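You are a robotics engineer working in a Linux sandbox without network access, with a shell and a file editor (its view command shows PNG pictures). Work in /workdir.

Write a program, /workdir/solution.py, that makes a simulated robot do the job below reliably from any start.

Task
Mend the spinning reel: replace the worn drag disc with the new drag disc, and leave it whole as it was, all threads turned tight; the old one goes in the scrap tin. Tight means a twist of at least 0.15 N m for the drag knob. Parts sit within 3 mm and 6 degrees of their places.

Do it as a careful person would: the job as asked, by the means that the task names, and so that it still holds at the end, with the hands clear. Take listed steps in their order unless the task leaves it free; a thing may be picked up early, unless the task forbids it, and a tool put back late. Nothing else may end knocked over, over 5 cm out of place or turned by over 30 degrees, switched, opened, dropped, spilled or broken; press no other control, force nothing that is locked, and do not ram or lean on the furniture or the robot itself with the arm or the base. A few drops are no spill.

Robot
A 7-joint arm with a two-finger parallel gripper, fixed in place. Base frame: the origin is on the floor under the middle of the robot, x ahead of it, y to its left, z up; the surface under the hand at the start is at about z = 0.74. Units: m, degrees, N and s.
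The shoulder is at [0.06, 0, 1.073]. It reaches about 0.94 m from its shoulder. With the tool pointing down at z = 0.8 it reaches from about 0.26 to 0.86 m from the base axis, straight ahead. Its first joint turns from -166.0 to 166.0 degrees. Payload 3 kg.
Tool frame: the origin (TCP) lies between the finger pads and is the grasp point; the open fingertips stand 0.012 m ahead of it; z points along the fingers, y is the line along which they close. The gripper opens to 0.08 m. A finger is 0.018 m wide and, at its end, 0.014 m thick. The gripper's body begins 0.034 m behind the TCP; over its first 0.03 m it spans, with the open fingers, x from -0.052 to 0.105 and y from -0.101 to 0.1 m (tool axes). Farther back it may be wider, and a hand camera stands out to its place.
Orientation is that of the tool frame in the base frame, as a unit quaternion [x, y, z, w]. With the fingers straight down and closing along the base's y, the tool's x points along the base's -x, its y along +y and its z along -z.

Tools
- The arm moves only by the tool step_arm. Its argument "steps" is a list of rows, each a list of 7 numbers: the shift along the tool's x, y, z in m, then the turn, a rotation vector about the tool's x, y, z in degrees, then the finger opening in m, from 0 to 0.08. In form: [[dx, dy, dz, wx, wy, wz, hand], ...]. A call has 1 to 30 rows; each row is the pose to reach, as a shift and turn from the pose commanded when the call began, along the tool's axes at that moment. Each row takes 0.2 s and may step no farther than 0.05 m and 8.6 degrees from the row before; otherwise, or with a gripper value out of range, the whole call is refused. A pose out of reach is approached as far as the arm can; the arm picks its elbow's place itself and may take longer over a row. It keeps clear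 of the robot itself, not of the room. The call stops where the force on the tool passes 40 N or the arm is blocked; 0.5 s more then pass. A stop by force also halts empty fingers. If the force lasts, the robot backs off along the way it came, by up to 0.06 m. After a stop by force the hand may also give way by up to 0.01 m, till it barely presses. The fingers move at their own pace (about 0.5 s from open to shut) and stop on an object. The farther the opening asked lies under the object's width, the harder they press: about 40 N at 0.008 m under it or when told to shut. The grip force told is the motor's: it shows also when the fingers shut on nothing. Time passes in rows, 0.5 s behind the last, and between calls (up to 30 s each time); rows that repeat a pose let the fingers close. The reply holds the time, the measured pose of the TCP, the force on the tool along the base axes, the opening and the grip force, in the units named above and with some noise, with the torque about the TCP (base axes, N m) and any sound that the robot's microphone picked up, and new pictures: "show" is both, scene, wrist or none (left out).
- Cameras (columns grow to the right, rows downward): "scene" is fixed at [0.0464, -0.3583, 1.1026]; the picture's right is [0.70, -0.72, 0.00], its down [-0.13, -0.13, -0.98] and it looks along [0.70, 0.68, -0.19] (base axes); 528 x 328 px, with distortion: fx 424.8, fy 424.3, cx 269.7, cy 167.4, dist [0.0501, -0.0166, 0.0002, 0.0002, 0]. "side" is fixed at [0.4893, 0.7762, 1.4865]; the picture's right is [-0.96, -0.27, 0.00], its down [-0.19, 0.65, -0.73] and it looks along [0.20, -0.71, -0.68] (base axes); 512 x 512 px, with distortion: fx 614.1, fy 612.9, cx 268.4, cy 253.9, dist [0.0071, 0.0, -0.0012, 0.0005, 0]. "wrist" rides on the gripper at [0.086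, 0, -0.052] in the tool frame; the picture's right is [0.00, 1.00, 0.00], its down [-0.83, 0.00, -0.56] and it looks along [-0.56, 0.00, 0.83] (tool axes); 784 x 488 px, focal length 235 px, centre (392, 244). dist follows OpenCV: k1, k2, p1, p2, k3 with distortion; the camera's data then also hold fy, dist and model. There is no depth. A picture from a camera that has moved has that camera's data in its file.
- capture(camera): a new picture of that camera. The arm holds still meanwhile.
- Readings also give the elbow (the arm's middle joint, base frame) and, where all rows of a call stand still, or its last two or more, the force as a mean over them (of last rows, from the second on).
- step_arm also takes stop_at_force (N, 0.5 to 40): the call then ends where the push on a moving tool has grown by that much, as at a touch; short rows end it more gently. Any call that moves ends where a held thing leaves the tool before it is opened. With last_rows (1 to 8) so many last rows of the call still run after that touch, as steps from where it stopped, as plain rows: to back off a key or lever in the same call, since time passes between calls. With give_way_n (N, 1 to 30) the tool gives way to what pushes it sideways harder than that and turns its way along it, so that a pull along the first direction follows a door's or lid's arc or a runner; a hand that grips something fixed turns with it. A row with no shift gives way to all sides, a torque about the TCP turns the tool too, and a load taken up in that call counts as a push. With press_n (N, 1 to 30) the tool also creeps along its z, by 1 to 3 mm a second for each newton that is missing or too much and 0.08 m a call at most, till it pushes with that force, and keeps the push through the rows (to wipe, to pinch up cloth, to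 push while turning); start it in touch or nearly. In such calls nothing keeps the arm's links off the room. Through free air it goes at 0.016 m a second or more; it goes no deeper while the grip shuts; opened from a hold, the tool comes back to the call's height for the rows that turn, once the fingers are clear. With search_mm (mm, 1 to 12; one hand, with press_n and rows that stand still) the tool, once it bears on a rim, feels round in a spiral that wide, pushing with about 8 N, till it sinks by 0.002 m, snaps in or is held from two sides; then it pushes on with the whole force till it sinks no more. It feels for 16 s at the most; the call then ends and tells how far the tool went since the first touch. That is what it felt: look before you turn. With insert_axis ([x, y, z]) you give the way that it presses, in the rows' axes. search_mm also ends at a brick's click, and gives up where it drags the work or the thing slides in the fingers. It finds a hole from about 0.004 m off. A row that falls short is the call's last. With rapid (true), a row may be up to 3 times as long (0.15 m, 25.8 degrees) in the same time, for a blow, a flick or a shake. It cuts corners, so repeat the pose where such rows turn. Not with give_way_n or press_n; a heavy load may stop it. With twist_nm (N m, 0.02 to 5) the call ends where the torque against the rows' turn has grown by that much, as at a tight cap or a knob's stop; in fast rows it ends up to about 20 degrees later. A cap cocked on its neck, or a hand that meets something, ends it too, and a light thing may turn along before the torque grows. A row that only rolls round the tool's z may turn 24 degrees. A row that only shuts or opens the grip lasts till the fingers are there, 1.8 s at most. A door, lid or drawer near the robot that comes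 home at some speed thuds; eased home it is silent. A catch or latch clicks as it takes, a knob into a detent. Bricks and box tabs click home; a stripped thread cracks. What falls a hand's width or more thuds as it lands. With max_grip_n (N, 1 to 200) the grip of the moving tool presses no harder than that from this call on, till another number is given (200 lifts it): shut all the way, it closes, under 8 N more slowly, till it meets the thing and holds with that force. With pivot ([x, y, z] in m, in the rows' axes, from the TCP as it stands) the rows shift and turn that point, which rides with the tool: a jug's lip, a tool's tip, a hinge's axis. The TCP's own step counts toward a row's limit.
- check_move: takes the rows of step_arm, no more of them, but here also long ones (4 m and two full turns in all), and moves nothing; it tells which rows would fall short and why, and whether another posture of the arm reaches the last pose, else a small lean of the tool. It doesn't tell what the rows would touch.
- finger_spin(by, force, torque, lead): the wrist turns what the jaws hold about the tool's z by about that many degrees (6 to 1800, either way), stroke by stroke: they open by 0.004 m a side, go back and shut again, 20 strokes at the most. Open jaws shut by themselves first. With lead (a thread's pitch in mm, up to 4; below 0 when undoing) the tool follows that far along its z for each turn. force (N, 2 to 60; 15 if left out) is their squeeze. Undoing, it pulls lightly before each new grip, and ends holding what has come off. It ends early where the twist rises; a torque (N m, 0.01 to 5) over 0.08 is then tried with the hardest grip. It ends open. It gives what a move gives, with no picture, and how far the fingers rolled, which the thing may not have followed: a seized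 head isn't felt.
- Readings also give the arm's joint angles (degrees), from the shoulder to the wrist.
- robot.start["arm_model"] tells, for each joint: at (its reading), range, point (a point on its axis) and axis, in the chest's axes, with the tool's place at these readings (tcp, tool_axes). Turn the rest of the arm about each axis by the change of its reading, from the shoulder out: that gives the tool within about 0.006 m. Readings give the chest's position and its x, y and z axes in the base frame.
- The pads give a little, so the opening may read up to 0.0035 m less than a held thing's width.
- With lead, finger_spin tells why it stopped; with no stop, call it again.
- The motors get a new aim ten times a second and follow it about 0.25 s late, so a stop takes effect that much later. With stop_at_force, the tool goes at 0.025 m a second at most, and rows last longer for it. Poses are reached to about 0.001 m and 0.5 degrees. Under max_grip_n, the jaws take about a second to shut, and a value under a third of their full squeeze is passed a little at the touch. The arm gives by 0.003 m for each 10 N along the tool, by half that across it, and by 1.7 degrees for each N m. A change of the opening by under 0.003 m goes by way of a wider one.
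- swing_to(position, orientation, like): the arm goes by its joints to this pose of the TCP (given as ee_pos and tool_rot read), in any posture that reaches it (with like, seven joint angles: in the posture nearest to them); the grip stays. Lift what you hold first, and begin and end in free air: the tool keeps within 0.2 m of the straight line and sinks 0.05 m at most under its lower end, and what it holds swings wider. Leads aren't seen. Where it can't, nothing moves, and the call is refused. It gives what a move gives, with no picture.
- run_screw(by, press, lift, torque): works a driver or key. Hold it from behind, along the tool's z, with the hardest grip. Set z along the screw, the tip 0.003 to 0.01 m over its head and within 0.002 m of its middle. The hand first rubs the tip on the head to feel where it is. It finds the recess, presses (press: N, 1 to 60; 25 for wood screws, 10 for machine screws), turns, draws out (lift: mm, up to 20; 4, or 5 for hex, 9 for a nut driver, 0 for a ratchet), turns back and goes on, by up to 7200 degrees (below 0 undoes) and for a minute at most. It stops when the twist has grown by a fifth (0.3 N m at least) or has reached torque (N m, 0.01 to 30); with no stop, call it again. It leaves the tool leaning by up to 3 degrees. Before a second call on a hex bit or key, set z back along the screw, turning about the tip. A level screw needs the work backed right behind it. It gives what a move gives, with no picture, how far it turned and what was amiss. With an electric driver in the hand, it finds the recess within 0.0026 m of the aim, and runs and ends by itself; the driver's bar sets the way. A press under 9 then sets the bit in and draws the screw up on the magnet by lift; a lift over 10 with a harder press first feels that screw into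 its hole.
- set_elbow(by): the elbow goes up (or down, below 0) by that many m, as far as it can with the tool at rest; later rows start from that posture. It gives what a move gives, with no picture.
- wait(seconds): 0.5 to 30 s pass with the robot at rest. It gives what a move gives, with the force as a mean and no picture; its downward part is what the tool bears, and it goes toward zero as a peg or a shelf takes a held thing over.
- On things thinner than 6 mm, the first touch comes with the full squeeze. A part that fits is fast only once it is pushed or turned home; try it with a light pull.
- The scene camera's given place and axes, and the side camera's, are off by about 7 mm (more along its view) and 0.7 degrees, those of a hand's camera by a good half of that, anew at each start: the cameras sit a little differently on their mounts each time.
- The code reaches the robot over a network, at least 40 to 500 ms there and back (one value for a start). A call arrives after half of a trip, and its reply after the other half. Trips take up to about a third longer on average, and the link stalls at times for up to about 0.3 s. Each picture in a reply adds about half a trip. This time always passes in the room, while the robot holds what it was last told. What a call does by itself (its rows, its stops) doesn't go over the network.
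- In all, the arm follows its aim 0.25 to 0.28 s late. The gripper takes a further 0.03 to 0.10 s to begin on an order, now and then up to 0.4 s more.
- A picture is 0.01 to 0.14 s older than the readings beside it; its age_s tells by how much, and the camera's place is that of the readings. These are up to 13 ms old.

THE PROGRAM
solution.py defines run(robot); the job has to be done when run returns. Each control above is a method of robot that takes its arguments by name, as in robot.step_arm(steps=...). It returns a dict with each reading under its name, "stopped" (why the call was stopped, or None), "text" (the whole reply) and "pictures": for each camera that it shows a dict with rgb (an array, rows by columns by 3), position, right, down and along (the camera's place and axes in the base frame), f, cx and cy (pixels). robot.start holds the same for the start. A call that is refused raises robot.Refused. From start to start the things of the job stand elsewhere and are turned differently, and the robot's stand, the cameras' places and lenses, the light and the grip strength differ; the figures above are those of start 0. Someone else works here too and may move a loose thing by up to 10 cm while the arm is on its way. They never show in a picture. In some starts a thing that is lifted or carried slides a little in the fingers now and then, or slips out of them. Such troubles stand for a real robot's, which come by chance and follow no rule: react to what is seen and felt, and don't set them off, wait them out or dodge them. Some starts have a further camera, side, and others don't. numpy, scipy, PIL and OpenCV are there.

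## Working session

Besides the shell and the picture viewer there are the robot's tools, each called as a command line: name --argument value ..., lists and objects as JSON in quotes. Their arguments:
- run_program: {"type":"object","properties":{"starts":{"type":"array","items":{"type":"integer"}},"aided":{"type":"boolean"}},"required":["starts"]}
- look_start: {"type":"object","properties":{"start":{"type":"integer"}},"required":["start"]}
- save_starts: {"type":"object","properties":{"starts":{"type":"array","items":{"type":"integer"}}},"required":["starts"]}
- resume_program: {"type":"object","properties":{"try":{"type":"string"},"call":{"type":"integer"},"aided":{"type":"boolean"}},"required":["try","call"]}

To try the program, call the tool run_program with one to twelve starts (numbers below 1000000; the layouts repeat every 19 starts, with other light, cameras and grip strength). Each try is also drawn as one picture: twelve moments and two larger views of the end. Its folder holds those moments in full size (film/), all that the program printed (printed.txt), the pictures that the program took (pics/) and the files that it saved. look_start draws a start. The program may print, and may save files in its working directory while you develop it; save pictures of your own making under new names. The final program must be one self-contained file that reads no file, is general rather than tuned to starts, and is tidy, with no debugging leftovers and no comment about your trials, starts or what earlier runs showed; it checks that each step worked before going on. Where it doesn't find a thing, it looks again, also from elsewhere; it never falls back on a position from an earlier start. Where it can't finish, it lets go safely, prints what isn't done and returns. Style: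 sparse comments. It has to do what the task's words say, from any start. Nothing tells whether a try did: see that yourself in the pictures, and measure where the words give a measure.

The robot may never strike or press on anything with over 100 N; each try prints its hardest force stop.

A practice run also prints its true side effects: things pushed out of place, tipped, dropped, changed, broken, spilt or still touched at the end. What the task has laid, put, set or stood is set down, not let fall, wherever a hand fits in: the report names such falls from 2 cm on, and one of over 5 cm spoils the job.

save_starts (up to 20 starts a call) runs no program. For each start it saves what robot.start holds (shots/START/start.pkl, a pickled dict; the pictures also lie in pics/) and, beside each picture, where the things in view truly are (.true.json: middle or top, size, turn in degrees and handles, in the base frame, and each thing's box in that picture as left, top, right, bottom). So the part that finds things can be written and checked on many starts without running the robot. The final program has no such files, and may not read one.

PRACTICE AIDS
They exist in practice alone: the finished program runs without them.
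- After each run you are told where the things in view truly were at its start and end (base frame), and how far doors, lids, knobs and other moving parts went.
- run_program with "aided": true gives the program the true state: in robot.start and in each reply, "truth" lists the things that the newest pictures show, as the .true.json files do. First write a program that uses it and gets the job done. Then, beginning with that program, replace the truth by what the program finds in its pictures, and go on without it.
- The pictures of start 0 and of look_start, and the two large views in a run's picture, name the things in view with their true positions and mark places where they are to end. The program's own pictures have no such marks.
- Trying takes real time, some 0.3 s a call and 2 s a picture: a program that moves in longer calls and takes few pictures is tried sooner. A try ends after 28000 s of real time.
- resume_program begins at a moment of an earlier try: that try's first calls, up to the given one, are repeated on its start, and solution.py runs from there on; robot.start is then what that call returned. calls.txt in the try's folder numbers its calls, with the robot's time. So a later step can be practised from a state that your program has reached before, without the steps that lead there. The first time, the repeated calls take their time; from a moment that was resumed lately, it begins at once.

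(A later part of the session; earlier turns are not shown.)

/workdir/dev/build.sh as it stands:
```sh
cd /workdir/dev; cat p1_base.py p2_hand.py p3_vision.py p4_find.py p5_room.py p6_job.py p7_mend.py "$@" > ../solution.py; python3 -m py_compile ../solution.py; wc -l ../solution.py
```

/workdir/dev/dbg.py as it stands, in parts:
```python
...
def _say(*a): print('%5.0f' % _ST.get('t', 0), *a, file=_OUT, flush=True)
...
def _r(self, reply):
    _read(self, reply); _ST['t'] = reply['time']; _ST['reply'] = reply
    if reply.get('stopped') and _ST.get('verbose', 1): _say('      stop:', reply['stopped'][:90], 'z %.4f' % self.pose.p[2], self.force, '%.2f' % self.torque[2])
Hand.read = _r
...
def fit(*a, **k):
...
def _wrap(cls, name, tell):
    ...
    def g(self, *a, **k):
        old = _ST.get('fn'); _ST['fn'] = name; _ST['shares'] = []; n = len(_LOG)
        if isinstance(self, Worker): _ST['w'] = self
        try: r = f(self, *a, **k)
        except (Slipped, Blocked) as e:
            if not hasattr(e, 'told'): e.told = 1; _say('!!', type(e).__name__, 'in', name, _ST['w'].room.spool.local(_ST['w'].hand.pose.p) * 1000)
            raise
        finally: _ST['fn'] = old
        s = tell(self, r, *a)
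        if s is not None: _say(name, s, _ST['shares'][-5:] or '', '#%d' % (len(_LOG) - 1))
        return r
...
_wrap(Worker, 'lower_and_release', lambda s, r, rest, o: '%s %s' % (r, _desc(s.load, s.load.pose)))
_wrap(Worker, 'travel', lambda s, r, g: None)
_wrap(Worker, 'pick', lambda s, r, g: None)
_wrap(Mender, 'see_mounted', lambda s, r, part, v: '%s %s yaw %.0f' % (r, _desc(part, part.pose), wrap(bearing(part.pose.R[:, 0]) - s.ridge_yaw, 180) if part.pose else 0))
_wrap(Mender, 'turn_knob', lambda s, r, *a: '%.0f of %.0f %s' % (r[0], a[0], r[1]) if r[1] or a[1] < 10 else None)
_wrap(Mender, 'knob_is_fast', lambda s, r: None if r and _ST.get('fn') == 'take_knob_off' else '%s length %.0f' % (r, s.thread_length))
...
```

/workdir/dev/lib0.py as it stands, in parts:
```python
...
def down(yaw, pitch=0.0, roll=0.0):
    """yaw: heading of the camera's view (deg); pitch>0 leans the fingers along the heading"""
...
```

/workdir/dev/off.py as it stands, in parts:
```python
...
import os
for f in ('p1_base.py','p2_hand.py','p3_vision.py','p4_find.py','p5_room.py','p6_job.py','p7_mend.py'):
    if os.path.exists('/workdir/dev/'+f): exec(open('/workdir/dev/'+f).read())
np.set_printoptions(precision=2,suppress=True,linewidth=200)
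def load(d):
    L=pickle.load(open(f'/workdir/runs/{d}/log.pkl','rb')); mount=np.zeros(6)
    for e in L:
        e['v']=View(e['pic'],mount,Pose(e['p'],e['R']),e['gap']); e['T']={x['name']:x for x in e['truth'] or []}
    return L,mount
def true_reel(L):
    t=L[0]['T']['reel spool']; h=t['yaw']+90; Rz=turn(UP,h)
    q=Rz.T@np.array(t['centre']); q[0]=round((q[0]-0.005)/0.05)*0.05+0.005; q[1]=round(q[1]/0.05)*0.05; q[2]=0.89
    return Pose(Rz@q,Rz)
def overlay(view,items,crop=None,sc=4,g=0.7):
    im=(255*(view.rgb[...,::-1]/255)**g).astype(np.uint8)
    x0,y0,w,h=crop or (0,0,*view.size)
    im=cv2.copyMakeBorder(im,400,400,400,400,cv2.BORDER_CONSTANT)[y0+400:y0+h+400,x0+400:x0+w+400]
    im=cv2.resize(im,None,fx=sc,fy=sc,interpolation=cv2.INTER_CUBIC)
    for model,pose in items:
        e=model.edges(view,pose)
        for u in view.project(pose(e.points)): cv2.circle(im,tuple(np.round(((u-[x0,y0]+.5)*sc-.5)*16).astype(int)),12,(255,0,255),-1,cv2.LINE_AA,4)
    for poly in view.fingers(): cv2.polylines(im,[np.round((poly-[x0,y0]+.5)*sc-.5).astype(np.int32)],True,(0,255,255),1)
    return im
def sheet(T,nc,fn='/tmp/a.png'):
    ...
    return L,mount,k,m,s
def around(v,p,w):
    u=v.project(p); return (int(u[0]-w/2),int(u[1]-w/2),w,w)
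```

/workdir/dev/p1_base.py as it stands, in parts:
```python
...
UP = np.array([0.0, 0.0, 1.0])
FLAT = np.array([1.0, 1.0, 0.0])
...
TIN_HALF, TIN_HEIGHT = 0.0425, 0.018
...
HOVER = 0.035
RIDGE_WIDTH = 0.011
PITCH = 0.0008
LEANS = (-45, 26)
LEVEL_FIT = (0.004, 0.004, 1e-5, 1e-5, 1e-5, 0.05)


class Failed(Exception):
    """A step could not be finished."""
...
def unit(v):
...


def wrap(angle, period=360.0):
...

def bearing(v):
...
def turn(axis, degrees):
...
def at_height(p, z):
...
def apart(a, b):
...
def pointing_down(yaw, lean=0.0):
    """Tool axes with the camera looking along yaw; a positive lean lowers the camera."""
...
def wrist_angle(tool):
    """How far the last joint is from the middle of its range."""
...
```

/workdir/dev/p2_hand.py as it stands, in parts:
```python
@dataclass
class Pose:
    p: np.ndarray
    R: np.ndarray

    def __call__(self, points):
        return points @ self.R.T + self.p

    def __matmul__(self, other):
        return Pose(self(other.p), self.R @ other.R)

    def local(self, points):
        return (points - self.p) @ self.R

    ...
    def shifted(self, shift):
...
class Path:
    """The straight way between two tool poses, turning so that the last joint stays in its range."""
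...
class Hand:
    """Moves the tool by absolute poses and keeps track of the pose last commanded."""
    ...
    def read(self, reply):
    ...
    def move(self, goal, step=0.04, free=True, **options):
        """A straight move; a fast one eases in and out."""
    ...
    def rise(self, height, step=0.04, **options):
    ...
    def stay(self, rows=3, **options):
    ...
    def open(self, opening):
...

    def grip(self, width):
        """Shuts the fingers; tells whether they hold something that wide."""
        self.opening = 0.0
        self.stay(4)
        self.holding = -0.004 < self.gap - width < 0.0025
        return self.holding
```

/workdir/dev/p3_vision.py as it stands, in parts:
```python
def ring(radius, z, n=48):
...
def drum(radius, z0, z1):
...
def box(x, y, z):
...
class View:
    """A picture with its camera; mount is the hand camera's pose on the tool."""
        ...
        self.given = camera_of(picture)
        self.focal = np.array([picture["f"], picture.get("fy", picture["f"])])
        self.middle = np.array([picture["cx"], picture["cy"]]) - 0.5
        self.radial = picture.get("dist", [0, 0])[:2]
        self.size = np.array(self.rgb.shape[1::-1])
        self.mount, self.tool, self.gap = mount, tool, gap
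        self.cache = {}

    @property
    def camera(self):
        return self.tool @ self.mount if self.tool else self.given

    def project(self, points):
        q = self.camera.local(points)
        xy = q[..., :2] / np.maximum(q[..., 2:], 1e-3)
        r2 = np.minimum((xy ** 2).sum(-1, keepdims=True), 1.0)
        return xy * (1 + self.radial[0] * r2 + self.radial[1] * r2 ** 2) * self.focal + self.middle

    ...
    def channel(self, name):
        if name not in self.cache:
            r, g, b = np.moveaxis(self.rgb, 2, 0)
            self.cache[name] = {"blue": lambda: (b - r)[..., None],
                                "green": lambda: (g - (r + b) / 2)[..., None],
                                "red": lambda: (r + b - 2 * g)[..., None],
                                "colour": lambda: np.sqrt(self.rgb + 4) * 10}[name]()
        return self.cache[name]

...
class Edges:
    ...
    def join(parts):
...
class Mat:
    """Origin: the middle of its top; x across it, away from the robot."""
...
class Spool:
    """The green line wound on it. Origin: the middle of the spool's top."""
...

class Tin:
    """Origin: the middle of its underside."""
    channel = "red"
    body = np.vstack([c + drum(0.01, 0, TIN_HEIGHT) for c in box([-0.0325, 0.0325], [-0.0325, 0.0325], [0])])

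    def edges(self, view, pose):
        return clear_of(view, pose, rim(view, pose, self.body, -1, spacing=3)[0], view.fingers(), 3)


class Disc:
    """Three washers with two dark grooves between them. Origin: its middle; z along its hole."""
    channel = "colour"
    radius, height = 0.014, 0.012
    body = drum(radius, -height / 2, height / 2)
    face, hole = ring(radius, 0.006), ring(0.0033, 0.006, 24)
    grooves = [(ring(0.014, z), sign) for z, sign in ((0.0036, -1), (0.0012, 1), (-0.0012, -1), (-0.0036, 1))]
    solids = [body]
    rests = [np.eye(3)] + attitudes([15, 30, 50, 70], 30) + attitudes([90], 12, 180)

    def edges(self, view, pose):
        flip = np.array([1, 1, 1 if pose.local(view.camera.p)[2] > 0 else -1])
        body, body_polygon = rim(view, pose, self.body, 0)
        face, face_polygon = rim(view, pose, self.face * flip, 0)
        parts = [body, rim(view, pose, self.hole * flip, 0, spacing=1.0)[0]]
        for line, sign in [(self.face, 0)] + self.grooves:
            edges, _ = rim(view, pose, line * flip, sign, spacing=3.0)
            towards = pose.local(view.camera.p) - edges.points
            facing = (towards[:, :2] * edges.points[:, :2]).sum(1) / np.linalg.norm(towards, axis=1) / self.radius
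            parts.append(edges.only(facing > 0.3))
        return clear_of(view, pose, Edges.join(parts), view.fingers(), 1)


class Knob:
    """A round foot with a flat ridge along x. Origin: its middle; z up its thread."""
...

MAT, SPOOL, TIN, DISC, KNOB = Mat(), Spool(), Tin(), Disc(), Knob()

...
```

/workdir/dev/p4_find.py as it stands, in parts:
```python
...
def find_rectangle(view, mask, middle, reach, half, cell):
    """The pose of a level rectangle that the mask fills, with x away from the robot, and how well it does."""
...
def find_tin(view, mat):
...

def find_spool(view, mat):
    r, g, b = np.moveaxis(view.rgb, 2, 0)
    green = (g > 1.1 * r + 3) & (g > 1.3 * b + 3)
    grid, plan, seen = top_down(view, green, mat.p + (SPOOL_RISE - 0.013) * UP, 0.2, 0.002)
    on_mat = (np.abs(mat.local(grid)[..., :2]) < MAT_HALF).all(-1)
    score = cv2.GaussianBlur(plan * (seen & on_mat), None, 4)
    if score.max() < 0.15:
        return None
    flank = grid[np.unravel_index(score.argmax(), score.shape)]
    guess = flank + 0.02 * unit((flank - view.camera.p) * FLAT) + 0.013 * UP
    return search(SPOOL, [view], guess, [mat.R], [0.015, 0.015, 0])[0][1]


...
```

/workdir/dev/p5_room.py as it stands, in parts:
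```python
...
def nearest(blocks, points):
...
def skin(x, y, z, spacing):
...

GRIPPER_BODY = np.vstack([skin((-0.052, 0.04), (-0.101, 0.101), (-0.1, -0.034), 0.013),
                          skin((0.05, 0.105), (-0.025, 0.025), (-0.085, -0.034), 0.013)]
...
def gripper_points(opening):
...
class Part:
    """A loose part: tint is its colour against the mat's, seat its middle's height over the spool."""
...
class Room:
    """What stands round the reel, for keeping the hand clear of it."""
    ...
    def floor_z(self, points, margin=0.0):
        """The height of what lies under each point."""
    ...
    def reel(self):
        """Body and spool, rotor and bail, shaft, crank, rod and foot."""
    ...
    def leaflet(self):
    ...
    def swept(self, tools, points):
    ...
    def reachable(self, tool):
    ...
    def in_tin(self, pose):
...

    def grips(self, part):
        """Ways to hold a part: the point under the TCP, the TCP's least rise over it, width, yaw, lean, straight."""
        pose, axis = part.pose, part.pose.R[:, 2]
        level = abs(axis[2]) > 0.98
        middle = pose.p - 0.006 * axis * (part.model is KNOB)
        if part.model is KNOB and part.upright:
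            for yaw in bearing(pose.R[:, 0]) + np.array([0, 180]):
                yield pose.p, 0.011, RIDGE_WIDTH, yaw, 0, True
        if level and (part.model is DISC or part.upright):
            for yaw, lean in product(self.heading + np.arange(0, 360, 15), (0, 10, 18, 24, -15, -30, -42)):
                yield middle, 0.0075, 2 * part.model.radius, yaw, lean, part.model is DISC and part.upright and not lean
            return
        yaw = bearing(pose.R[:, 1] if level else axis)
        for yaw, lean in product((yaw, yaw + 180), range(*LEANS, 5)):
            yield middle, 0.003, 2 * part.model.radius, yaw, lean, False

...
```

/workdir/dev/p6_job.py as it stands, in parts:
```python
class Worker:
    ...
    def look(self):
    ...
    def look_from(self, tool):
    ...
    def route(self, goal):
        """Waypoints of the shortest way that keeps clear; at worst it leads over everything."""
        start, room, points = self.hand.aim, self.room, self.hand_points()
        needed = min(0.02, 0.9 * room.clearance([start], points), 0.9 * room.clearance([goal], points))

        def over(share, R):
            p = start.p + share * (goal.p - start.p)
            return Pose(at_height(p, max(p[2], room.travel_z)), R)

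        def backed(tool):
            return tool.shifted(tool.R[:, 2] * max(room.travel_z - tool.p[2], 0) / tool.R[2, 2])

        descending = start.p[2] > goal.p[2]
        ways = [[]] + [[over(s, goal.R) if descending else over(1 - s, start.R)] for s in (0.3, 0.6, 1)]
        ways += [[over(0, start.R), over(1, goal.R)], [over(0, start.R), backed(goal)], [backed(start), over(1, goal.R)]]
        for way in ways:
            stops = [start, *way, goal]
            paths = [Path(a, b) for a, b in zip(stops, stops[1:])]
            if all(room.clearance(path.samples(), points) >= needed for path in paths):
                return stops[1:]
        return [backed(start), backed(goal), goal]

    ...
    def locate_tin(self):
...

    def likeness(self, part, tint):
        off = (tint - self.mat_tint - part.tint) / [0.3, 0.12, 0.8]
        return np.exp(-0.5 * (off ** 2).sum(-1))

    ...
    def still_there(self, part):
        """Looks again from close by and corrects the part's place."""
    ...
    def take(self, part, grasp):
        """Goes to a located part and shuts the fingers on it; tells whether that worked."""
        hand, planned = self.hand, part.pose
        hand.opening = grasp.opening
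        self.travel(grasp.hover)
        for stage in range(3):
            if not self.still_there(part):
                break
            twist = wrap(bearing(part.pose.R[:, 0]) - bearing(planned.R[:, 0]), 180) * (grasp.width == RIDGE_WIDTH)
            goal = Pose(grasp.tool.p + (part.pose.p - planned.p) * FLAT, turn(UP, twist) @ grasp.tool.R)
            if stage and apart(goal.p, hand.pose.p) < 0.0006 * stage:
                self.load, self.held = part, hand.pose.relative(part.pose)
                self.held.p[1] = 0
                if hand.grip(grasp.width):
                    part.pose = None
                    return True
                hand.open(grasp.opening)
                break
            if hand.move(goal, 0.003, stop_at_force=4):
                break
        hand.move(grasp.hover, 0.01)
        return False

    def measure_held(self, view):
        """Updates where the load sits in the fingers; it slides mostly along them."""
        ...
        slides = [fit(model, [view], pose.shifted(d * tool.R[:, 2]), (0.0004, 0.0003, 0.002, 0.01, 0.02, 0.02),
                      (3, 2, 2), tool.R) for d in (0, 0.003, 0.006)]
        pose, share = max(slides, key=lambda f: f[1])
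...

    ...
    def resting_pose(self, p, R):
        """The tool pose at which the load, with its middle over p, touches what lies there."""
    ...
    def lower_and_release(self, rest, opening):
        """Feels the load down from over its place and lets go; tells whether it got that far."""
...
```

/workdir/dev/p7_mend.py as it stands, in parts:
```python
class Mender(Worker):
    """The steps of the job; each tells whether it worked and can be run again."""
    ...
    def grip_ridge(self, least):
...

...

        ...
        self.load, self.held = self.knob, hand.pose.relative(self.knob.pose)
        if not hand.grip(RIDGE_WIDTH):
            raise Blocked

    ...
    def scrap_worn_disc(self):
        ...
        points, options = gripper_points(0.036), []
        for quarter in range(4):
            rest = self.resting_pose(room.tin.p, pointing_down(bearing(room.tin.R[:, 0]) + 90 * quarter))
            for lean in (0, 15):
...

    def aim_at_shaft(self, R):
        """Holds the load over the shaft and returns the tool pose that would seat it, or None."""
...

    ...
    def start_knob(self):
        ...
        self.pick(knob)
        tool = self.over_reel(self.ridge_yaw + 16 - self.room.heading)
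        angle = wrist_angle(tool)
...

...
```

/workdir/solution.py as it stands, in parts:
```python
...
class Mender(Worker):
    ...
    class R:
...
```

```bash
cd /workdir/dev; python3 - <<'E'
s=open('off.py').read()
a=s.index('def load(d):'); b=s.index('def overlay')
s=s[:a]+'''def load(d):
    D=pickle.load(open(glob.glob(f'/workdir/runs/{d}/log.pkl')[0],'rb')); L=D['log']; mount=Pose(**L[-1]['mount'])
    for e in L:
        e['v']=View(e['pic'],mount,Pose(e['p'],e['R']),e['gap']); e['T']={x['name']:x for x in e['truth'] or []}
    r=D['room']; w=Mender.__new__(Mender); w.mount=mount
    w.knob = Part("drag knob", KNOB, (0.5, -0.02, -1.0), 0.023); w.worn = Part("worn disc", DISC, (1.15, -0.12, -0.6), 0.006); w.new = Part("new disc", DISC, (0.5, 0.0, 0.5), 0.006)
    w.room=Room(np.array([0.06,0,1.073]),Pose(**r['mat']),Pose(**r['spool']),[w.knob,w.worn,w.new]); w.room.tin=r['tin'] and Pose(**r['tin']); w.mat_tint=r['tint']
    return L,w
'''+s[b:]
a=s.index('RUNS=');b=s.index('def around')
s=s[:a]+s[b:]
open('off.py','w').write(s)
E
cat > u3.py <<'E'
from off import *
T=[]
for d,ids in (('021_start1',[27,28]),('021_start11',[26,30,32]),('021_start0',[28])):
    L,w=load(d)
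    for i in ids:
        e=L[i]; t=e['T'].get('scrap tin top') or e['T'].get('scrap tin')
        if i==27: print([ (k,v) for k,v in e['T'].items() if 'tin' in k])
        tin=Pose(at_height(np.array(t['centre'] if 'centre' in t else t['top']),0.75),turn(UP,t['yaw']))
        print(d,i,fit(TIN,[e['v']],tin,LEVEL_FIT,(8,5,3,2))[1])
        T.append(overlay(e['v'],[(TIN,tin)],around(e['v'],tin.p,300),2))
sheet(T,3)
E
python3 u3.py
```

```text
[('scrap tin', {'name': 'scrap tin', 'centre': [0.785, 0.354, 0.759], 'size': [0.085, 0.085, 0.018], 'yaw': -47.0, 'tilt': 0, 'foot_top_z': [0.75, 0.768]})]
021_start1 27 0.2750216374794642
021_start1 28 0.6564209684729576
021_start11 26 0.5386081549028556
021_start11 30 0.5758847198086584
021_start11 32 0.617728805988733
021_start0 28 0.4418276193241278
```

View /tmp/a.png

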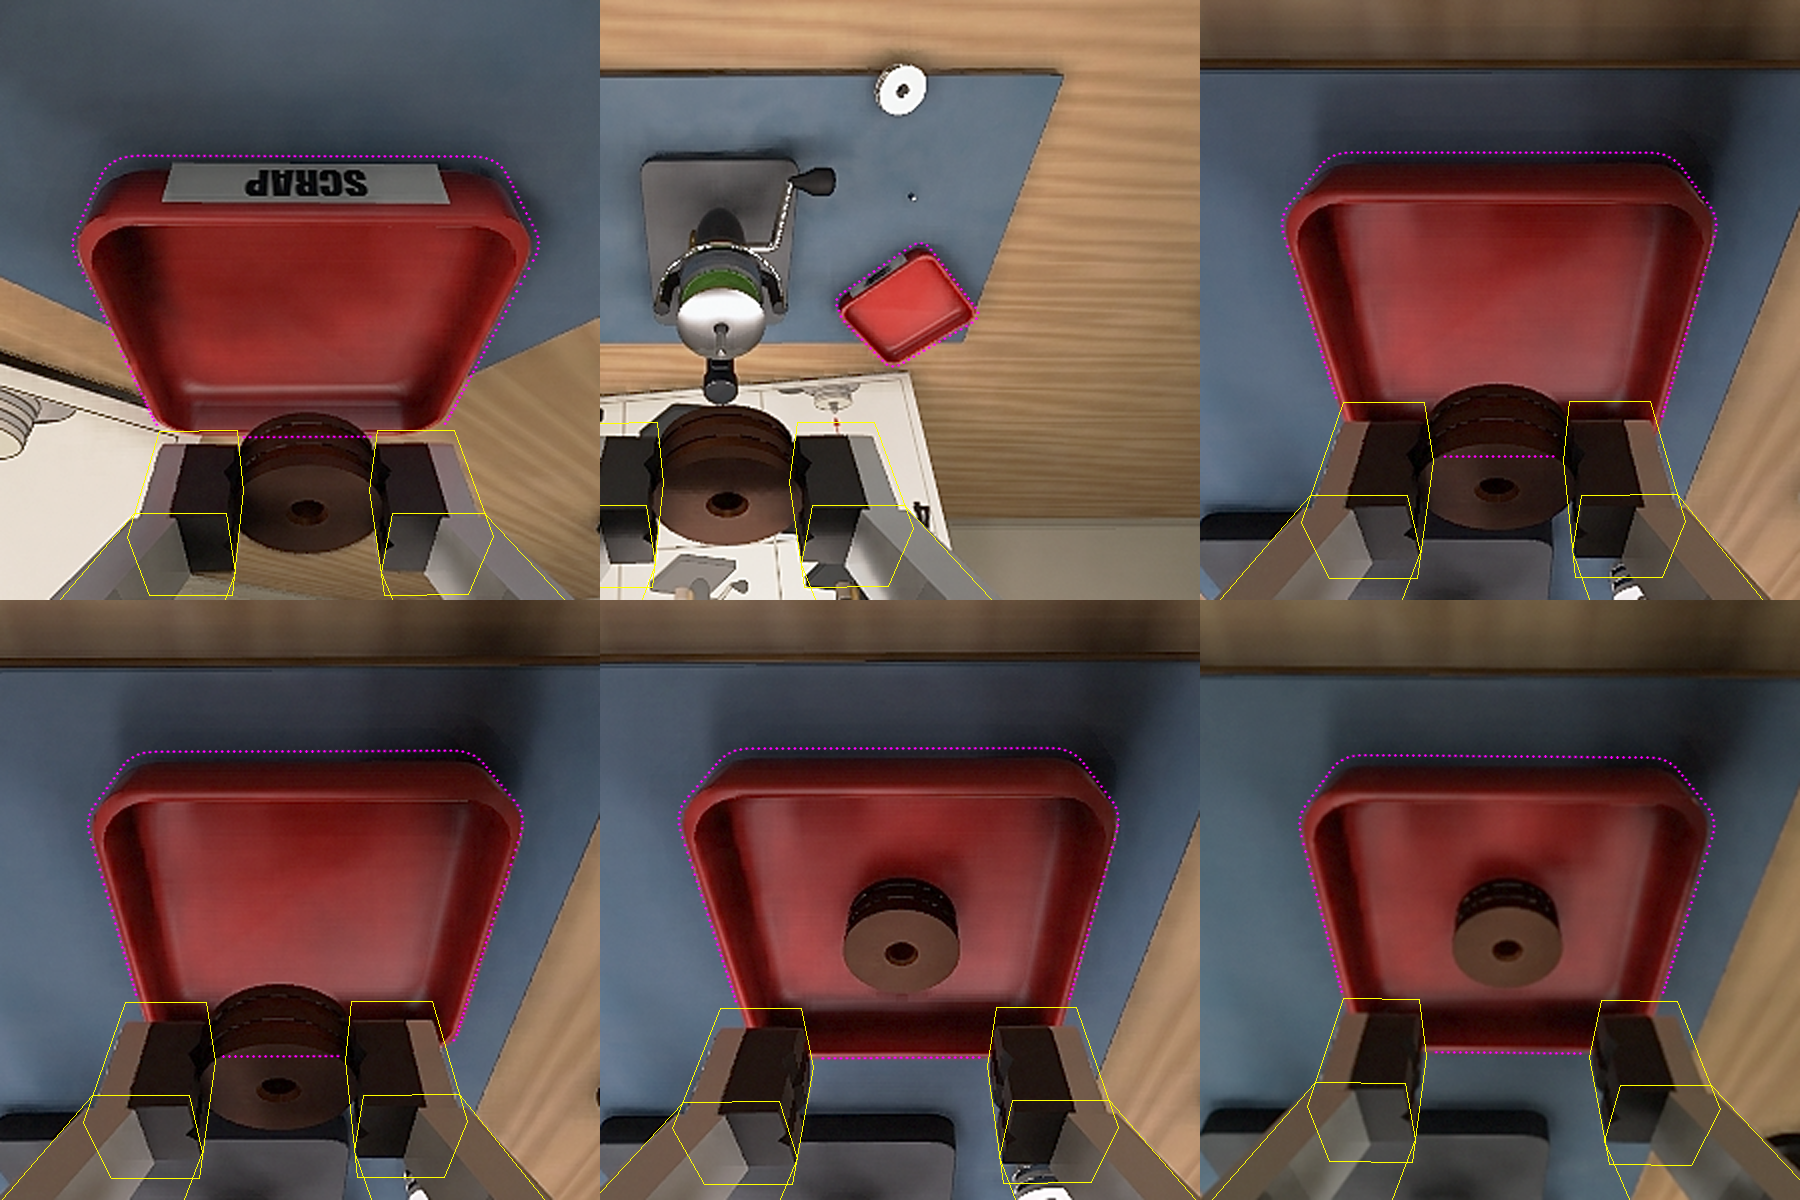

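```bash
cd /workdir/dev; cat > u4.py <<'E'
from off import *
V=[]
for d in glob.glob('/workdir/runs/021_*'):
    L,w=load(os.path.basename(d))
    for e in L[:45]:
        t=e['T'].get('scrap tin') 
        if t and (e['tag'] in('scrap_worn_disc','locate_tin') or e is L[0]): V.append((e['v'],Pose(at_height(np.array(t['centre']),w.room.mat.p[2]),turn(UP,t['yaw']))))
print(len(V))
V=V[::2]
def body(h,r,b,top=0.018):
    return np.vstack([c + np.vstack([ring(r-b,0,24),ring(r-0.3*b,0.3*b,24),ring(r,b,24),ring(r,top-0.001,24),ring(r-0.001,top,24)]) for c in box([r-h,h-r],[r-h,h-r],[0])])
def sc(*a):
    TIN.body=body(*a); r=[fit(TIN,[v],p,LEVEL_FIT,(6,3,2)) for v,p in V]
    s=np.array([x[1] for x in r]); e=np.array([apart(x[0].p,p.p) for x,(v,p) in zip(r,V)])
    print(a,'%.2f %.2f err %.1f %.1f'%(s.mean(),s.min(),e.mean()*1e3,e.max()*1e3))
for h in (0.041,0.0415,0.042):
  for r in (0.011,0.013):
    for b in (0.003,0.006): sc(h,r,b)
E
python3 u4.py
```

```text
50
(0.041, 0.011, 0.003) 0.47 0.30 err 1.7 3.7
(0.041, 0.011, 0.006) 0.45 0.28 err 1.8 2.9
(0.041, 0.013, 0.003) 0.41 0.23 err 1.8 3.6
(0.041, 0.013, 0.006) 0.44 0.30 err 2.3 3.2
(0.0415, 0.011, 0.003) 0.47 0.24 err 1.4 3.7
(0.0415, 0.011, 0.006) 0.47 0.25 err 1.4 3.1
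(0.0415, 0.013, 0.003) 0.42 0.24 err 1.6 3.7
(0.0415, 0.013, 0.006) 0.46 0.25 err 1.8 3.1
(0.042, 0.011, 0.003) 0.52 0.28 err 1.1 3.5
(0.042, 0.011, 0.006) 0.55 0.37 err 0.9 3.1
(0.042, 0.013, 0.003) 0.47 0.25 err 1.6 3.7
(0.042, 0.013, 0.006) 0.48 0.31 err 1.4 3.1
```

```bash
cd /workdir/runs; ls 021_start4 021_start4/film | head -40; python3 -c "
from PIL import Image
print(Image.open('021_start4/film.png').size)"
```

```text
021_start4:
calls.txt
film
film.png
log.pkl
pics
printed.txt
solution.py
steps.txt

021_start4/film:
00_0s.png
01_24s.png
02_53s.png
03_71s.png
04_94s.png
05_118s.png
06_148s.png
07_188s.png
08_233s.png
09_274s.png
10_346s.png
11_425s.png
(1280, 1000)
```

View /workdir/runs/021_start4/film.png

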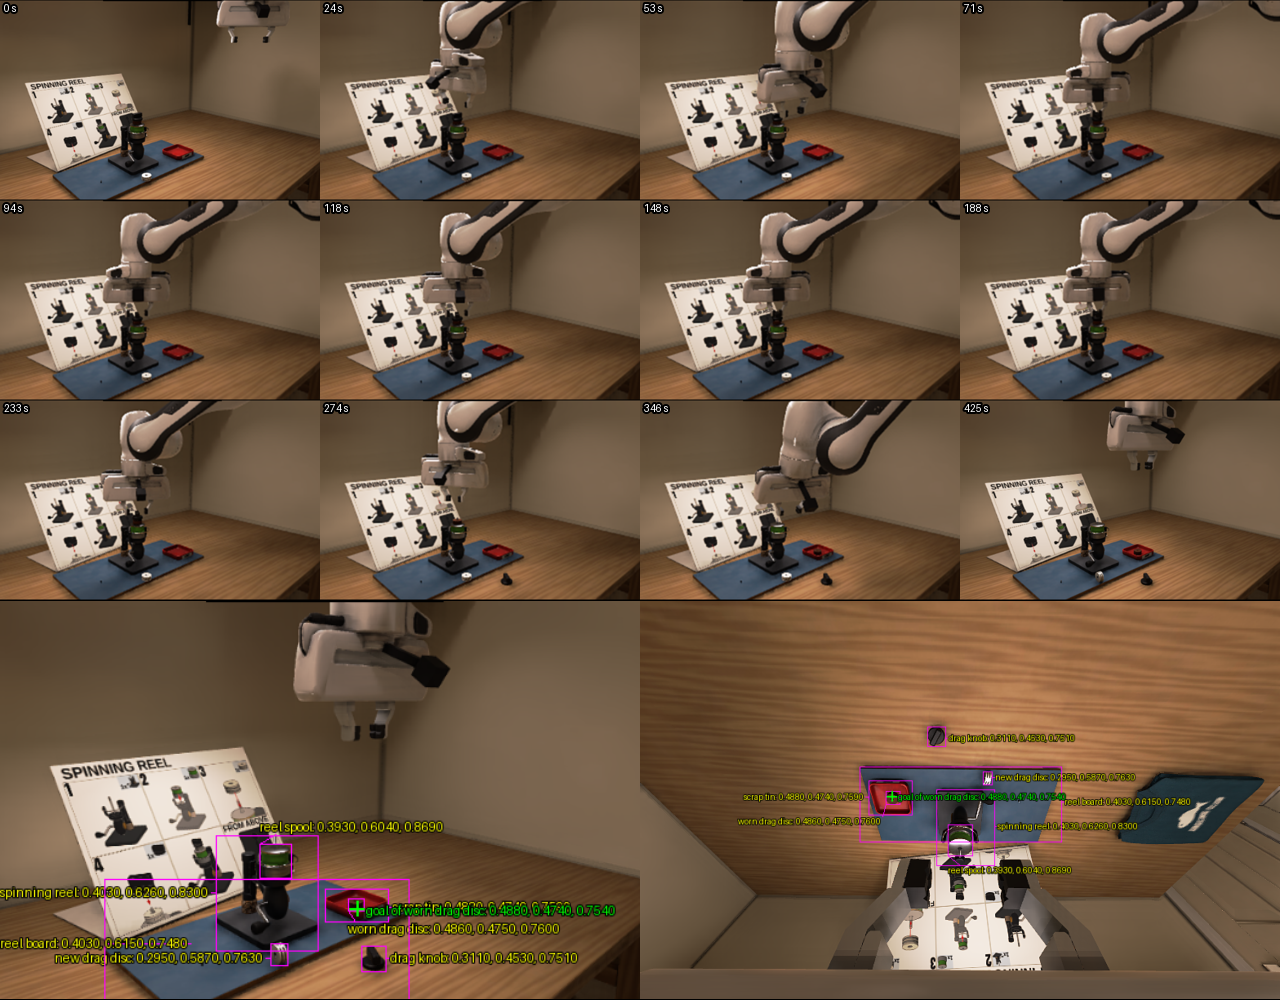

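```bash
cd /workdir/dev; cat > x2.py <<'E'


def run(robot):
    hand = Hand(robot); hand.opening = 0.03
    def probe(p, R, z0, tag):
        hand.move(Pose(at_height(p, 0.87), R))
        hand.move(Pose(at_height(p, z0), R), 0.01, stop_at_force=3)
        s = hand.move(Pose(at_height(p, 0.735), R), 0.002, stop_at_force=3)
        hand.stay(3)
        f = hand.force; t = hand.torque
        arm = hand.pose.R.T @ np.cross(f, t) / max(f @ f, 1e-6)
        print(tag, 'h %.1f' % ((hand.pose.p[2] - 0.74) * 1000), 'down', np.round(hand.pose.R.T @ -UP, 3), bool(s), np.round(f, 1), np.round(t, 2))
        hand.rise(0.03, 0.01)
    p = np.array([0.5, -0.28, 0]); b = bearing(p)
    for lean, z in ((0, 0.77), (-40, 0.78), (-50, 0.79), (-60, 0.8), (-70, 0.81), (-80, 0.815), (20, 0.78), (30, 0.79), (40, 0.81)):
        probe(p, pointing_down(b, lean), z, 'lean %d' % lean)
    for side in (-1, 1):
        for a in (25, 40):
            probe(p, pointing_down(b + 90) @ turn([1, 0, 0], side * a), 0.8, 'side %d' % (side * a))
    for side in (-1, 1):
        probe(p, pointing_down(b, -60) @ turn(UP, side * 25), 0.84, 'corner %d' % side)
    hand.move(Pose(at_height(p, 0.95), pointing_down(b)))
E
cp ../solution.py /tmp/sol_keep.py; cat p1_base.py p2_hand.py x2.py > ../solution.py
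```

```text
(no output)
```

run_program --starts '[1]' --aided true

```text
start 1: the program ran to its end; ended at 253 s after 104 calls; force stops 0; side effects: none; picture: runs/022_start1/film.png
truly, at the start (base frame, m): reel spool middle [0.705, 0.2, 0.869], turned -90.0 degrees; new drag disc middle [0.617, 0.314, 0.756], turned 70.0 degrees; drag knob middle [0.705, 0.2, 0.913], turned -90.0 degrees; worn drag disc middle [0.705, 0.2, 0.896], turned -90.0 degrees; scrap tin top [0.785, 0.354, 0.754], turned -47.0 degrees
truly, at the end (base frame, m): reel spool middle [0.705, 0.2, 0.869], turned -90.0 degrees; new drag disc middle [0.617, 0.314, 0.756], turned 70.0 degrees; drag knob middle [0.705, 0.2, 0.913], turned -90.0 degrees; worn drag disc middle [0.705, 0.2, 0.896], turned -90.0 degrees; scrap tin top [0.785, 0.354, 0.754], turned -47.0 degrees
lean 0 h 12.5 down [-0.001  0.004  1.   ] True [0.1 0.  0.1] [-0.01  0.    0.02]
lean -40 h 15.2 down [-0.645 -0.     0.765] True [0.2 0.1 0. ] [-0.01  0.02  0.  ]
lean -50 h 14.8 down [-0.765 -0.003  0.644] True [-0.2  0.  -0.1] [ 0.01 -0.03 -0.02]
lean -60 h 22.6 down [-0.865  0.001  0.502] True [-0.3 -0.2 -0. ] [ 0.03 -0.02  0.05]
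lean -70 h 33.6 down [-0.941 -0.001  0.338] True [ 0.3 -0.1  0.6] [-0.02 -0.03  0.01]
lean -80 h 44.1 down [-0.984  0.001  0.176] False [0.2 0.1 0.1] [-0.02 -0.01  0.02]
lean 20 h 14.5 down [0.342 0.001 0.94 ] True [-0.   0.1  0.4] [-0.01  0.    0.  ]
lean 30 h 15.1 down [ 0.5   -0.005  0.866] True [-0.2  0.1  0.4] [-0.02 -0.02  0.04]
lean 40 h 49.0 down [ 0.572 -0.013  0.82 ] False [-0.3 -0.1 -0. ] [-0.02  0.01  0.01]
side -25 h 23.4 down [-0.003 -0.419  0.908] True [-0.6  0.2  0.5] [ 0.    0.   -0.06]
side -40 h 33.0 down [ 0.001 -0.638  0.77 ] True [-0.2 -0.5  1.4] [-0.04 -0.08  0.02]
side 25 h 23.5 down [-0.001  0.423  0.906] True [-0.  -0.2  0.2] [ 0.03 -0.02  0.03]
side 40 h 32.9 down [0.001 0.641 0.767] True [-0.1 -0.2  0.7] [0.03 0.07 0.  ]
corner -1 h 28.3 down [-0.786 -0.364  0.499] True [ 0.2 -0.   0.3] [-0.03  0.03  0.  ]
corner 1 h 27.3 down [-0.783  0.365  0.503] True [-0.1  0.4  0.8] [ 0.04 -0.08  0.01]
```

```bash
cd /workdir/dev; python3 - <<'E'
s=open('u4.py').read()
s=s[:s.index('for h in (0.041')]+'''for h,r,b,t in ((0.042,0.009,0.006,0.018),(0.0425,0.009,0.006,0.018),(0.0425,0.011,0.006,0.018),(0.0425,0.011,0.008,0.018),(0.042,0.01,0.008,0.018),(0.042,0.01,0.006,0.019),(0.0423,0.01,0.0045,0.018)): sc(h,r,b,t)
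'''
open('u4.py','w').write(s)
E
python3 u4.py
```

```text
50
(0.042, 0.009, 0.006, 0.018) 0.50 0.27 err 1.3 3.1
(0.0425, 0.009, 0.006, 0.018) 0.59 0.45 err 1.8 3.1
(0.0425, 0.011, 0.006, 0.018) 0.65 0.48 err 1.0 3.0
(0.0425, 0.011, 0.008, 0.018) 0.62 0.48 err 1.2 2.7
(0.042, 0.01, 0.008, 0.018) 0.50 0.27 err 1.0 2.7
(0.042, 0.01, 0.006, 0.019) 0.64 0.38 err 0.7 2.7
(0.0423, 0.01, 0.0045, 0.018) 0.66 0.51 err 1.3 3.2
```

```bash
cd /workdir/dev; python3 - <<'E'
def sub(f,a,b,n=1):
    s=open(f).read(); assert s.count(a)>=1,(f,a); open(f,'w').write(s.replace(a,b) if n==0 else s.replace(a,b,n))
sub('p3_vision.py','''    body = np.vstack([c + drum(0.01, 0, TIN_HEIGHT) for c in box([-0.0325, 0.0325], [-0.0325, 0.0325], [0])])
''','''    corner = np.vstack([ring(0.0065, 0), ring(0.0096, 0.0015), drum(0.011, 0.005, 0.0175)])
    body = (box([-0.0315, 0.0315], [-0.0315, 0.0315], [0])[:, None] + corner).reshape(-1, 3)
''')
E
cat > u5.py <<'E'
from off import *
V=[]
for d in glob.glob('/workdir/runs/021_*'):
    L,w=load(os.path.basename(d))
    for i,e in enumerate(L[:45]):
        t=e['T'].get('scrap tin') 
        if t and (e['tag'] in('scrap_worn_disc','locate_tin') or e is L[0]): V.append((d[-7:],i,w,e['v'],Pose(at_height(np.array(t['centre']),w.room.mat.p[2]),turn(UP,t['yaw']))))
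for d,i,w,view,p in V:
    r, g, b = np.moveaxis(view.rgb, 2, 0)
    red = (r > 1.6 * g + 5) & (r - g > 4 * (g - b))
    pose, score = find_rectangle(view, red, w.room.mat.p + 0.012 * UP, 0.4, np.full(2, TIN_HALF), 0.0035)
    q, share = fit(TIN, [view], Pose(at_height(pose.p, w.room.mat.p[2]), pose.R), LEVEL_FIT, (10, 6, 4, 3, 2))
    print(d,i,'%.2f %.1f | %.2f %.1f |'%(score,apart(pose.p,p.p)*1e3,share,apart(q.p,p.p)*1e3), end='\n' if i%2 else '  ')
E
python3 u5.py
```

```text
start16 0 0.87 2.0 | 0.95 2.3 |  start16 27 0.81 2.0 | 0.54 1.1 |
start16 29 0.65 2.0 | 0.76 1.0 |
start16 34 0.82 2.0 | 0.54 1.2 |  start16 36 0.66 2.0 | 0.69 1.2 |  start11 0 0.89 2.2 | 0.72 1.2 |  start11 26 0.76 2.3 | 0.60 0.5 |  start11 27 0.91 3.6 | 0.50 4.7 |
start11 28 0.79 2.3 | 0.54 0.2 |  start11 29 0.88 3.6 | 0.60 2.8 |
start11 30 0.79 2.3 | 0.67 0.4 |  start11 32 0.66 2.3 | 0.72 0.0 |  start11 37 0.79 2.3 | 0.61 0.6 |
start11 38 0.88 3.6 | 0.47 4.9 |  start11 39 0.79 2.3 | 0.62 0.6 |
start11 41 0.65 2.3 | 0.75 0.3 |
_start9 0 0.86 2.0 | 0.93 3.0 |  _start9 27 0.79 5.5 | 0.66 1.0 |
_start9 29 0.67 2.0 | 0.74 0.9 |
_start1 0 0.85 4.4 | 0.62 9.2 |  _start1 27 0.69 1.9 | 0.53 1.2 |
_start1 28 0.86 4.4 | 0.63 9.6 |  _start1 29 0.70 4.4 | 0.65 8.3 |
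_start1 30 0.86 4.4 | 0.63 9.4 |  _start1 31 0.73 1.9 | 0.29 1.2 |
_start1 32 0.86 4.4 | 0.64 9.8 |  _start1 33 0.72 4.4 | 0.65 8.6 |
_start1 34 0.87 4.4 | 0.63 9.6 |  _start1 35 0.69 4.4 | 0.61 8.2 |
_start1 36 0.85 1.9 | 0.73 0.6 |  _start1 37 0.71 1.9 | 0.33 1.2 |
_start1 38 0.87 4.4 | 0.63 10.0 |  _start1 39 0.72 4.4 | 0.65 8.6 |
_start1 40 0.85 4.4 | 0.64 9.5 |  _start1 41 0.70 4.4 | 0.66 8.4 |
_start1 42 0.87 4.4 | 0.63 10.0 |  _start2 0 0.85 1.9 | 0.82 1.5 |  _start2 28 0.81 2.3 | 0.72 1.3 |  _start2 30 0.65 2.3 | 0.81 1.3 |  _start7 0 0.87 1.5 | 0.89 1.9 |  _start7 25 0.75 3.0 | 0.62 1.0 |
_start7 27 0.63 0.6 | 0.78 0.9 |
_start0 0 0.90 2.4 | 0.88 2.9 |  _start0 26 0.79 2.4 | 0.58 0.8 |  _start0 28 0.66 2.4 | 0.67 0.6 |  _start0 34 0.85 2.4 | 0.61 0.9 |  _start0 36 0.69 2.4 | 0.73 0.7 |  _start4 0 0.88 1.4 | 0.87 1.4 |  _start4 25 0.78 3.6 | 0.68 0.4 |
_start4 27 0.67 1.4 | 0.84 0.2 |
```

```bash
cd /workdir/dev; python3 - <<'E'
def sub(f,a,b,n=1):
    s=open(f).read(); assert s.count(a)>=1,(f,a); open(f,'w').write(s.replace(a,b) if n==0 else s.replace(a,b,n))
def cut(f,a,b,new=''):
    s=open(f).read(); i=s.index(a); j=s.index(b,i) if b else len(s); open(f,'w').write(s[:i]+new+s[j:])
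cut('p3_vision.py','class Tin:','class Disc:')
sub('p3_vision.py','MAT, SPOOL, TIN, DISC, KNOB = Mat(), Spool(), Tin(), Disc(), Knob()','MAT, SPOOL, DISC, KNOB = Mat(), Spool(), Disc(), Knob()')
sub('p3_vision.py','''                                "red": lambda: (r + b - 2 * g)[..., None],
''','')
cut('p4_find.py','    pose, score = find_rectangle(view, red,','def find_spool','''    pose, score = find_rectangle(view, red, mat.p + 0.012 * UP, 0.35, np.full(2, TIN_HALF), 0.0025)
    return Pose(at_height(pose.p, mat.p[2]), pose.R) if score > 0.55 else None


''')
sub('p1_base.py','LEVEL_FIT = (0.004, 0.004, 1e-5, 1e-5, 1e-5, 0.05)\n','')
sub('p1_base.py','LEANS = (-45, 26)','LEANS = (-48, 30)')
cut('p5_room.py','GRIPPER_BODY =','WRIST =','''def gripper_body():
    """The palm, which tapers towards its ends, the camera and the flange."""
    palm = skin((-1, 1), (-8, 8), (-3, 2), 0.5) * [1, 0.101 / 8, 0.012] + [0, 0, -0.064]
    palm[:, 0] *= np.interp(np.abs(palm[:, 1]), [0.028, 0.101], [0.052, 0.02])
    return np.vstack([palm, skin((-0.015, 0.015), (-0.09, 0.09), (-0.035, -0.034), 0.015),
                      skin((0.05, 0.105), (-0.025, 0.025), (-0.085, -0.034), 0.013),
                      *[ring(0.055, z, 16) for z in np.arange(-0.27, -0.1, 0.02)]])


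GRIPPER_BODY = gripper_body()
''')
cut('p5_room.py','@dataclass\nclass Grasp:','    @property\n    def hover','''@dataclass
class Grasp:
    """A tool pose and opening, the least and most gap of a good grip, and the tool's axes for setting the part down.

    A straight grasp holds the part upright and is fit for mounting it.
    """
    tool: Pose
    opening: float
    gaps: tuple
    release: np.ndarray
    straight: bool

''')
cut('p5_room.py','    def grips(self, part):',None,'''    def grasps(self, part):
        """Ways to hold a part, each with its cost. A leaning or rough one only serves to lay it elsewhere."""
        pose, axis = part.pose, part.pose.R[:, 2]
        level = abs(axis[2]) > 0.98
        middle = pose.p - 0.006 * axis * (part.model is KNOB) + (0.0075 if level else 0.003) * UP
        if part.model is KNOB and part.upright:
            for yaw, margin in product(bearing(pose.R[:, 0]) + np.array([0, 180]), (0.016, 0.007)):
                R = pointing_down(yaw)
                yield -0.5 * margin, Grasp(Pose(pose.p + 0.011 * UP, R), RIDGE_WIDTH + margin, RIDGE_GAPS, R, True)
        first = bearing(pose.R[:, 1] if level else axis)
        for yaw, lean in product(first + np.arange(0, 360, 15), (0, 10, 18, 24, 30, -12, -24, -36, -48)):
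            R = pointing_down(yaw, lean)
            width = np.ptp(part.points @ pose.R.T @ R[:, 1])
            firm = abs(axis @ R[:, 1]) < 0.1
            slant = np.degrees(np.arctan2(axis @ turn(UP, yaw)[:, 0], axis[2]))
            slant = wrap(slant, 180) if part.model is DISC else slant
            release = np.clip(lean + slant, *LEANS) if firm else lean
            for margin, back in product((0.016, 0.007), (0, 0.007, 0.013)):
                straight = part.model is DISC and part.upright and not lean and not back
                cost = (0.02 * (not straight) + 0.1 * (not firm) + 3 * back - 0.5 * margin + 1e-4 * abs(lean)
                        + 5e-4 * abs(lean + slant - release) + 1e-5 * abs(wrap(yaw - self.heading)))
                away = R[:, 0] * FLAT * np.sign(R[:, 0] @ ((pose.p - self.spool.p) * FLAT))
                gaps = (width - (0.004 if firm and not back else 0.02), width + 0.0025)
                tool = Pose(middle + back * unit(away), R)
                yield cost, Grasp(tool, width + margin, gaps, pointing_down(yaw, release), straight)

    def grasp(self, part):
        """The best way to take a part, or None."""
        obstacles = self.obstacles(but=part)
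        best, best_cost = None, np.inf
        for cost, grasp in sorted(self.grasps(part), key=lambda option: option[0]):
            if cost > best_cost:
                break
            points = gripper_points(grasp.opening)
            placed = grasp.tool(points)
            rise = max((self.floor_z(placed, 0.003) + 0.0012 - placed[:, 2]).max(), 0)
            grasp.tool = grasp.tool.shifted(rise * UP)
            if rise > 0.006 or not self.reachable(grasp.tool):
                continue
            room = nearest(obstacles, self.swept([grasp.tool, grasp.hover], points))
            cost += 2 * rise + 5 * max(0.011 - room, 0)
            if room > 0.001 and cost < best_cost:
                best, best_cost = grasp, cost
        return best


''')
sub('p1_base.py','RIDGE_WIDTH = 0.011\n','RIDGE_WIDTH = 0.011\nRIDGE_GAPS = (0.007, 0.0135)\n')
sub('p2_hand.py','''    def grip(self, width):
        """Shuts the fingers; tells whether they hold something that wide."""''','''    def grip(self, least, most):
        """Shuts the fingers; tells whether they hold something of the expected width."""''')
sub('p2_hand.py','-0.004 < self.gap - width < 0.0025','max(least, 0.005) < self.gap < most')
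sub('p6_job.py','(grasp.width == RIDGE_WIDTH)','(grasp.gaps == RIDGE_GAPS)')
sub('p6_job.py','hand.grip(grasp.width)','hand.grip(*grasp.gaps)')
sub('p7_mend.py','hand.grip(RIDGE_WIDTH)','hand.grip(*RIDGE_GAPS)')
cut('p7_mend.py','        for quarter in range(4):\n            rest = self.resting_pose(room.tin.p','    def aim_at_shaft','''        for spin, lean in product(range(0, 360, 45), (0, 15, 28)):
            rest = self.resting_pose(room.tin.p, pointing_down(bearing(room.tin.R[:, 0]) + spin, lean))
            space = nearest(room.reel() + [room.leaflet()], room.swept([rest], points))
            if room.reachable(rest) and space > 0.004:
                cost = 1e-3 * lean - 1e-4 * (spin % 90) + 1e-5 * Path(self.hand.aim, rest).angle - min(space, 0.025)
                options.append((cost, rest))
        if not options:
            raise Failed("the hand does not fit into the scrap tin")
        rest = min(options, key=lambda option: option[0])[1]
        view = self.look_from(rest.shifted(HOVER * UP))
        if not self.tin_is_there(view):
            return False
        self.measure_held(view)
        return (self.lower_and_release(self.resting_pose(room.tin.p, rest.R), 0.036) and self.still_there(worn)
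                and self.tin_is_there(self.look()) and room.in_tin(worn.pose))

''')
sub('p6_job.py','''    def likeness(self''','''    def tin_is_there(self, view):
        last, tin = self.room.tin, find_tin(view, self.room.mat)
        if tin:
            self.room.tin = tin
        else:
            self.locate_tin()
        return bool(tin) and apart(tin.p, last.p) < 0.015

    def likeness(self''')
sub('p6_job.py','for d in (0, 0.003, 0.006)]','for d in (0, 0.003, 0.006, 0.009)]')
sub('p6_job.py','''        for way in ways:
''','''        for way in ways[3 if self.hand.holding and goal.p[2] > start.p[2] + 0.06 else 0:]:
''')
sub('p7_mend.py','self.ridge_yaw + 16 -','self.ridge_yaw + 21 -')
E
cat > u6.py <<'E'
from off import *
from multiprocessing import Pool
L,w=load('021_start0'); room=w.room
def one(a):
    x,y,kind=a
    p=room.spool(np.array([x,y,-0.14])/1.0); 
    q=np.abs(np.array([x,y])-[0.025,0])-[0.07,0.055]
    if -0.004<q.max()<0.014: return ' '
    if np.hypot(x,y)<0.02: return 'o'
    part=w.new; z=room.floor_z(p)
    part.pose=Pose(at_height(p,z+0.006),np.eye(3)) if kind==0 else Pose(at_height(p,z+0.014),turn(UP,kind)@turn([0,1,0],90))
    if nearest(room.reel()[3:6],part.pose(part.points))<0: return 'c'
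    g=room.grasp(part)
    if not g: return '#'
    return '.' if g.straight else ('r' if g.gaps[1]-g.gaps[0]>0.01 else 'l')
xs=np.arange(0.14,-0.121,-0.02); ys=np.arange(0.14,-0.141,-0.01)
if __name__=='__main__':
  t=time.time()
  with Pool(os.cpu_count()) as P:
    M=[P.map(one,[(x,y,k) for x in xs for y in ys]) for k in (0,50)]
  for i,x in enumerate(xs): print('%4.0f'%(x*1000),'   |   '.join(''.join(m[i*len(ys):(i+1)*len(ys)]) for m in M))
  print(time.time()-t,os.cpu_count())
E
OMP_NUM_THREADS=1 timeout 570 python3 u6.py
```

```text
 140 #############################   |   #############################
 120 lllll#r#############r........   |   rrrrrrr#############rrrrrrrrr
 100 llll.llr             ##l.....   |   rrrrrrr#             rrrlllll
  80 ....lllr r##ccccc### r...l...   |   llrrrrrr r###cccc##r rrrrllll
  60 ....lllr ###ccccc#rr ll......   |   rrrrrrrr r##cccc##rr rrrrrlll
  40 ...llllr #########rr rll....l   |   lrrrrrrr ##########r rrrlrlrr
  20 ...llllr #####o####r rll.....   |   lrrrrrrr #####o####r rrlrllrr
   0 ...llrr# ###oooo#### lrl.....   |   llrlrrrr cccoooo#### rrlrrrrr
 -20 ...llrrr ########### rll.....   |   lllllrlr ccccc###### rrlrrlrr
 -40 ..l.llll r########rr rll.....   |   llllllrr ccccc####rr rllrrlrr
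 -60 ....lllllrrrrrrrrrrlll.......   |   llllrlrrrrrrrrrrrrrlllllrrrll
 -80 .....llllllllllllllll.....l..   |   llllrrrrrrrrrrrrrlllllllrrrrr
-100 rrrrrrrrrrrrrrrrrrrrrrrrrrrrr   |   rrrrrrrrrrrrrrrrrrrrrrrrrrrrr
-120 .............................   |   rrrrrrrrrrrrrrrrrrrrrrrrrrrrr
491.1406581401825 2
```

```bash
cd /workdir/dev; python3 - <<'E'
s=open('dbg.py').read()
s=s.replace("_wrap(Mender, 'turn_knob', lambda s, r, *a: '%.0f of %.0f %s' % (r[0], a[0], r[1]) if r[1] or a[1] < 10 else None)",
"""_tk = Mender.turn_knob
def _turn(self, degrees, rate, **o):
    c = self.room.spool.p; a = self.hand.pose.p; w0 = wrist_angle(self.hand.pose); f0 = self.hand.force
    r = _tk(self, degrees, rate, **o)
    _say('  stroke w%.0f %.0f/%.0f' % (w0, r[0], degrees), 'spool', c[:2] * 1000, _ST['truth'].get('reel spool', {}).get('centre', [0])[:2], 'from', (a - c)[:2] * 1000, f0[:2], 'to', (self.hand.pose.p - c)[:2] * 1000, self.hand.force, 'STOP' if r[1] else '')
    return r
Mender.turn_knob = _turn""")
s=s.replace("_wrap(Worker, 'travel'","_wrap(Worker, 'tin_is_there', lambda s, r, v: '%s %s' % (r, s.room.spool.local(s.room.tin.p) * 1000))\n_wrap(Worker, 'travel'")
s=s.replace("reply['stopped'][:90]","reply['stopped'][11:50]")
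s=s.replace("e.told = 1; _say(","e.told = 1; print(type(e).__name__, _ST['w'].load and _ST['w'].load.name, name, _ST['w'].room.spool.local(_ST['w'].hand.pose.p) * 1000); _say(")
open('dbg.py','w').write(s)
E
bash build.sh dbg.py
```

```text
1484 ../solution.py
```

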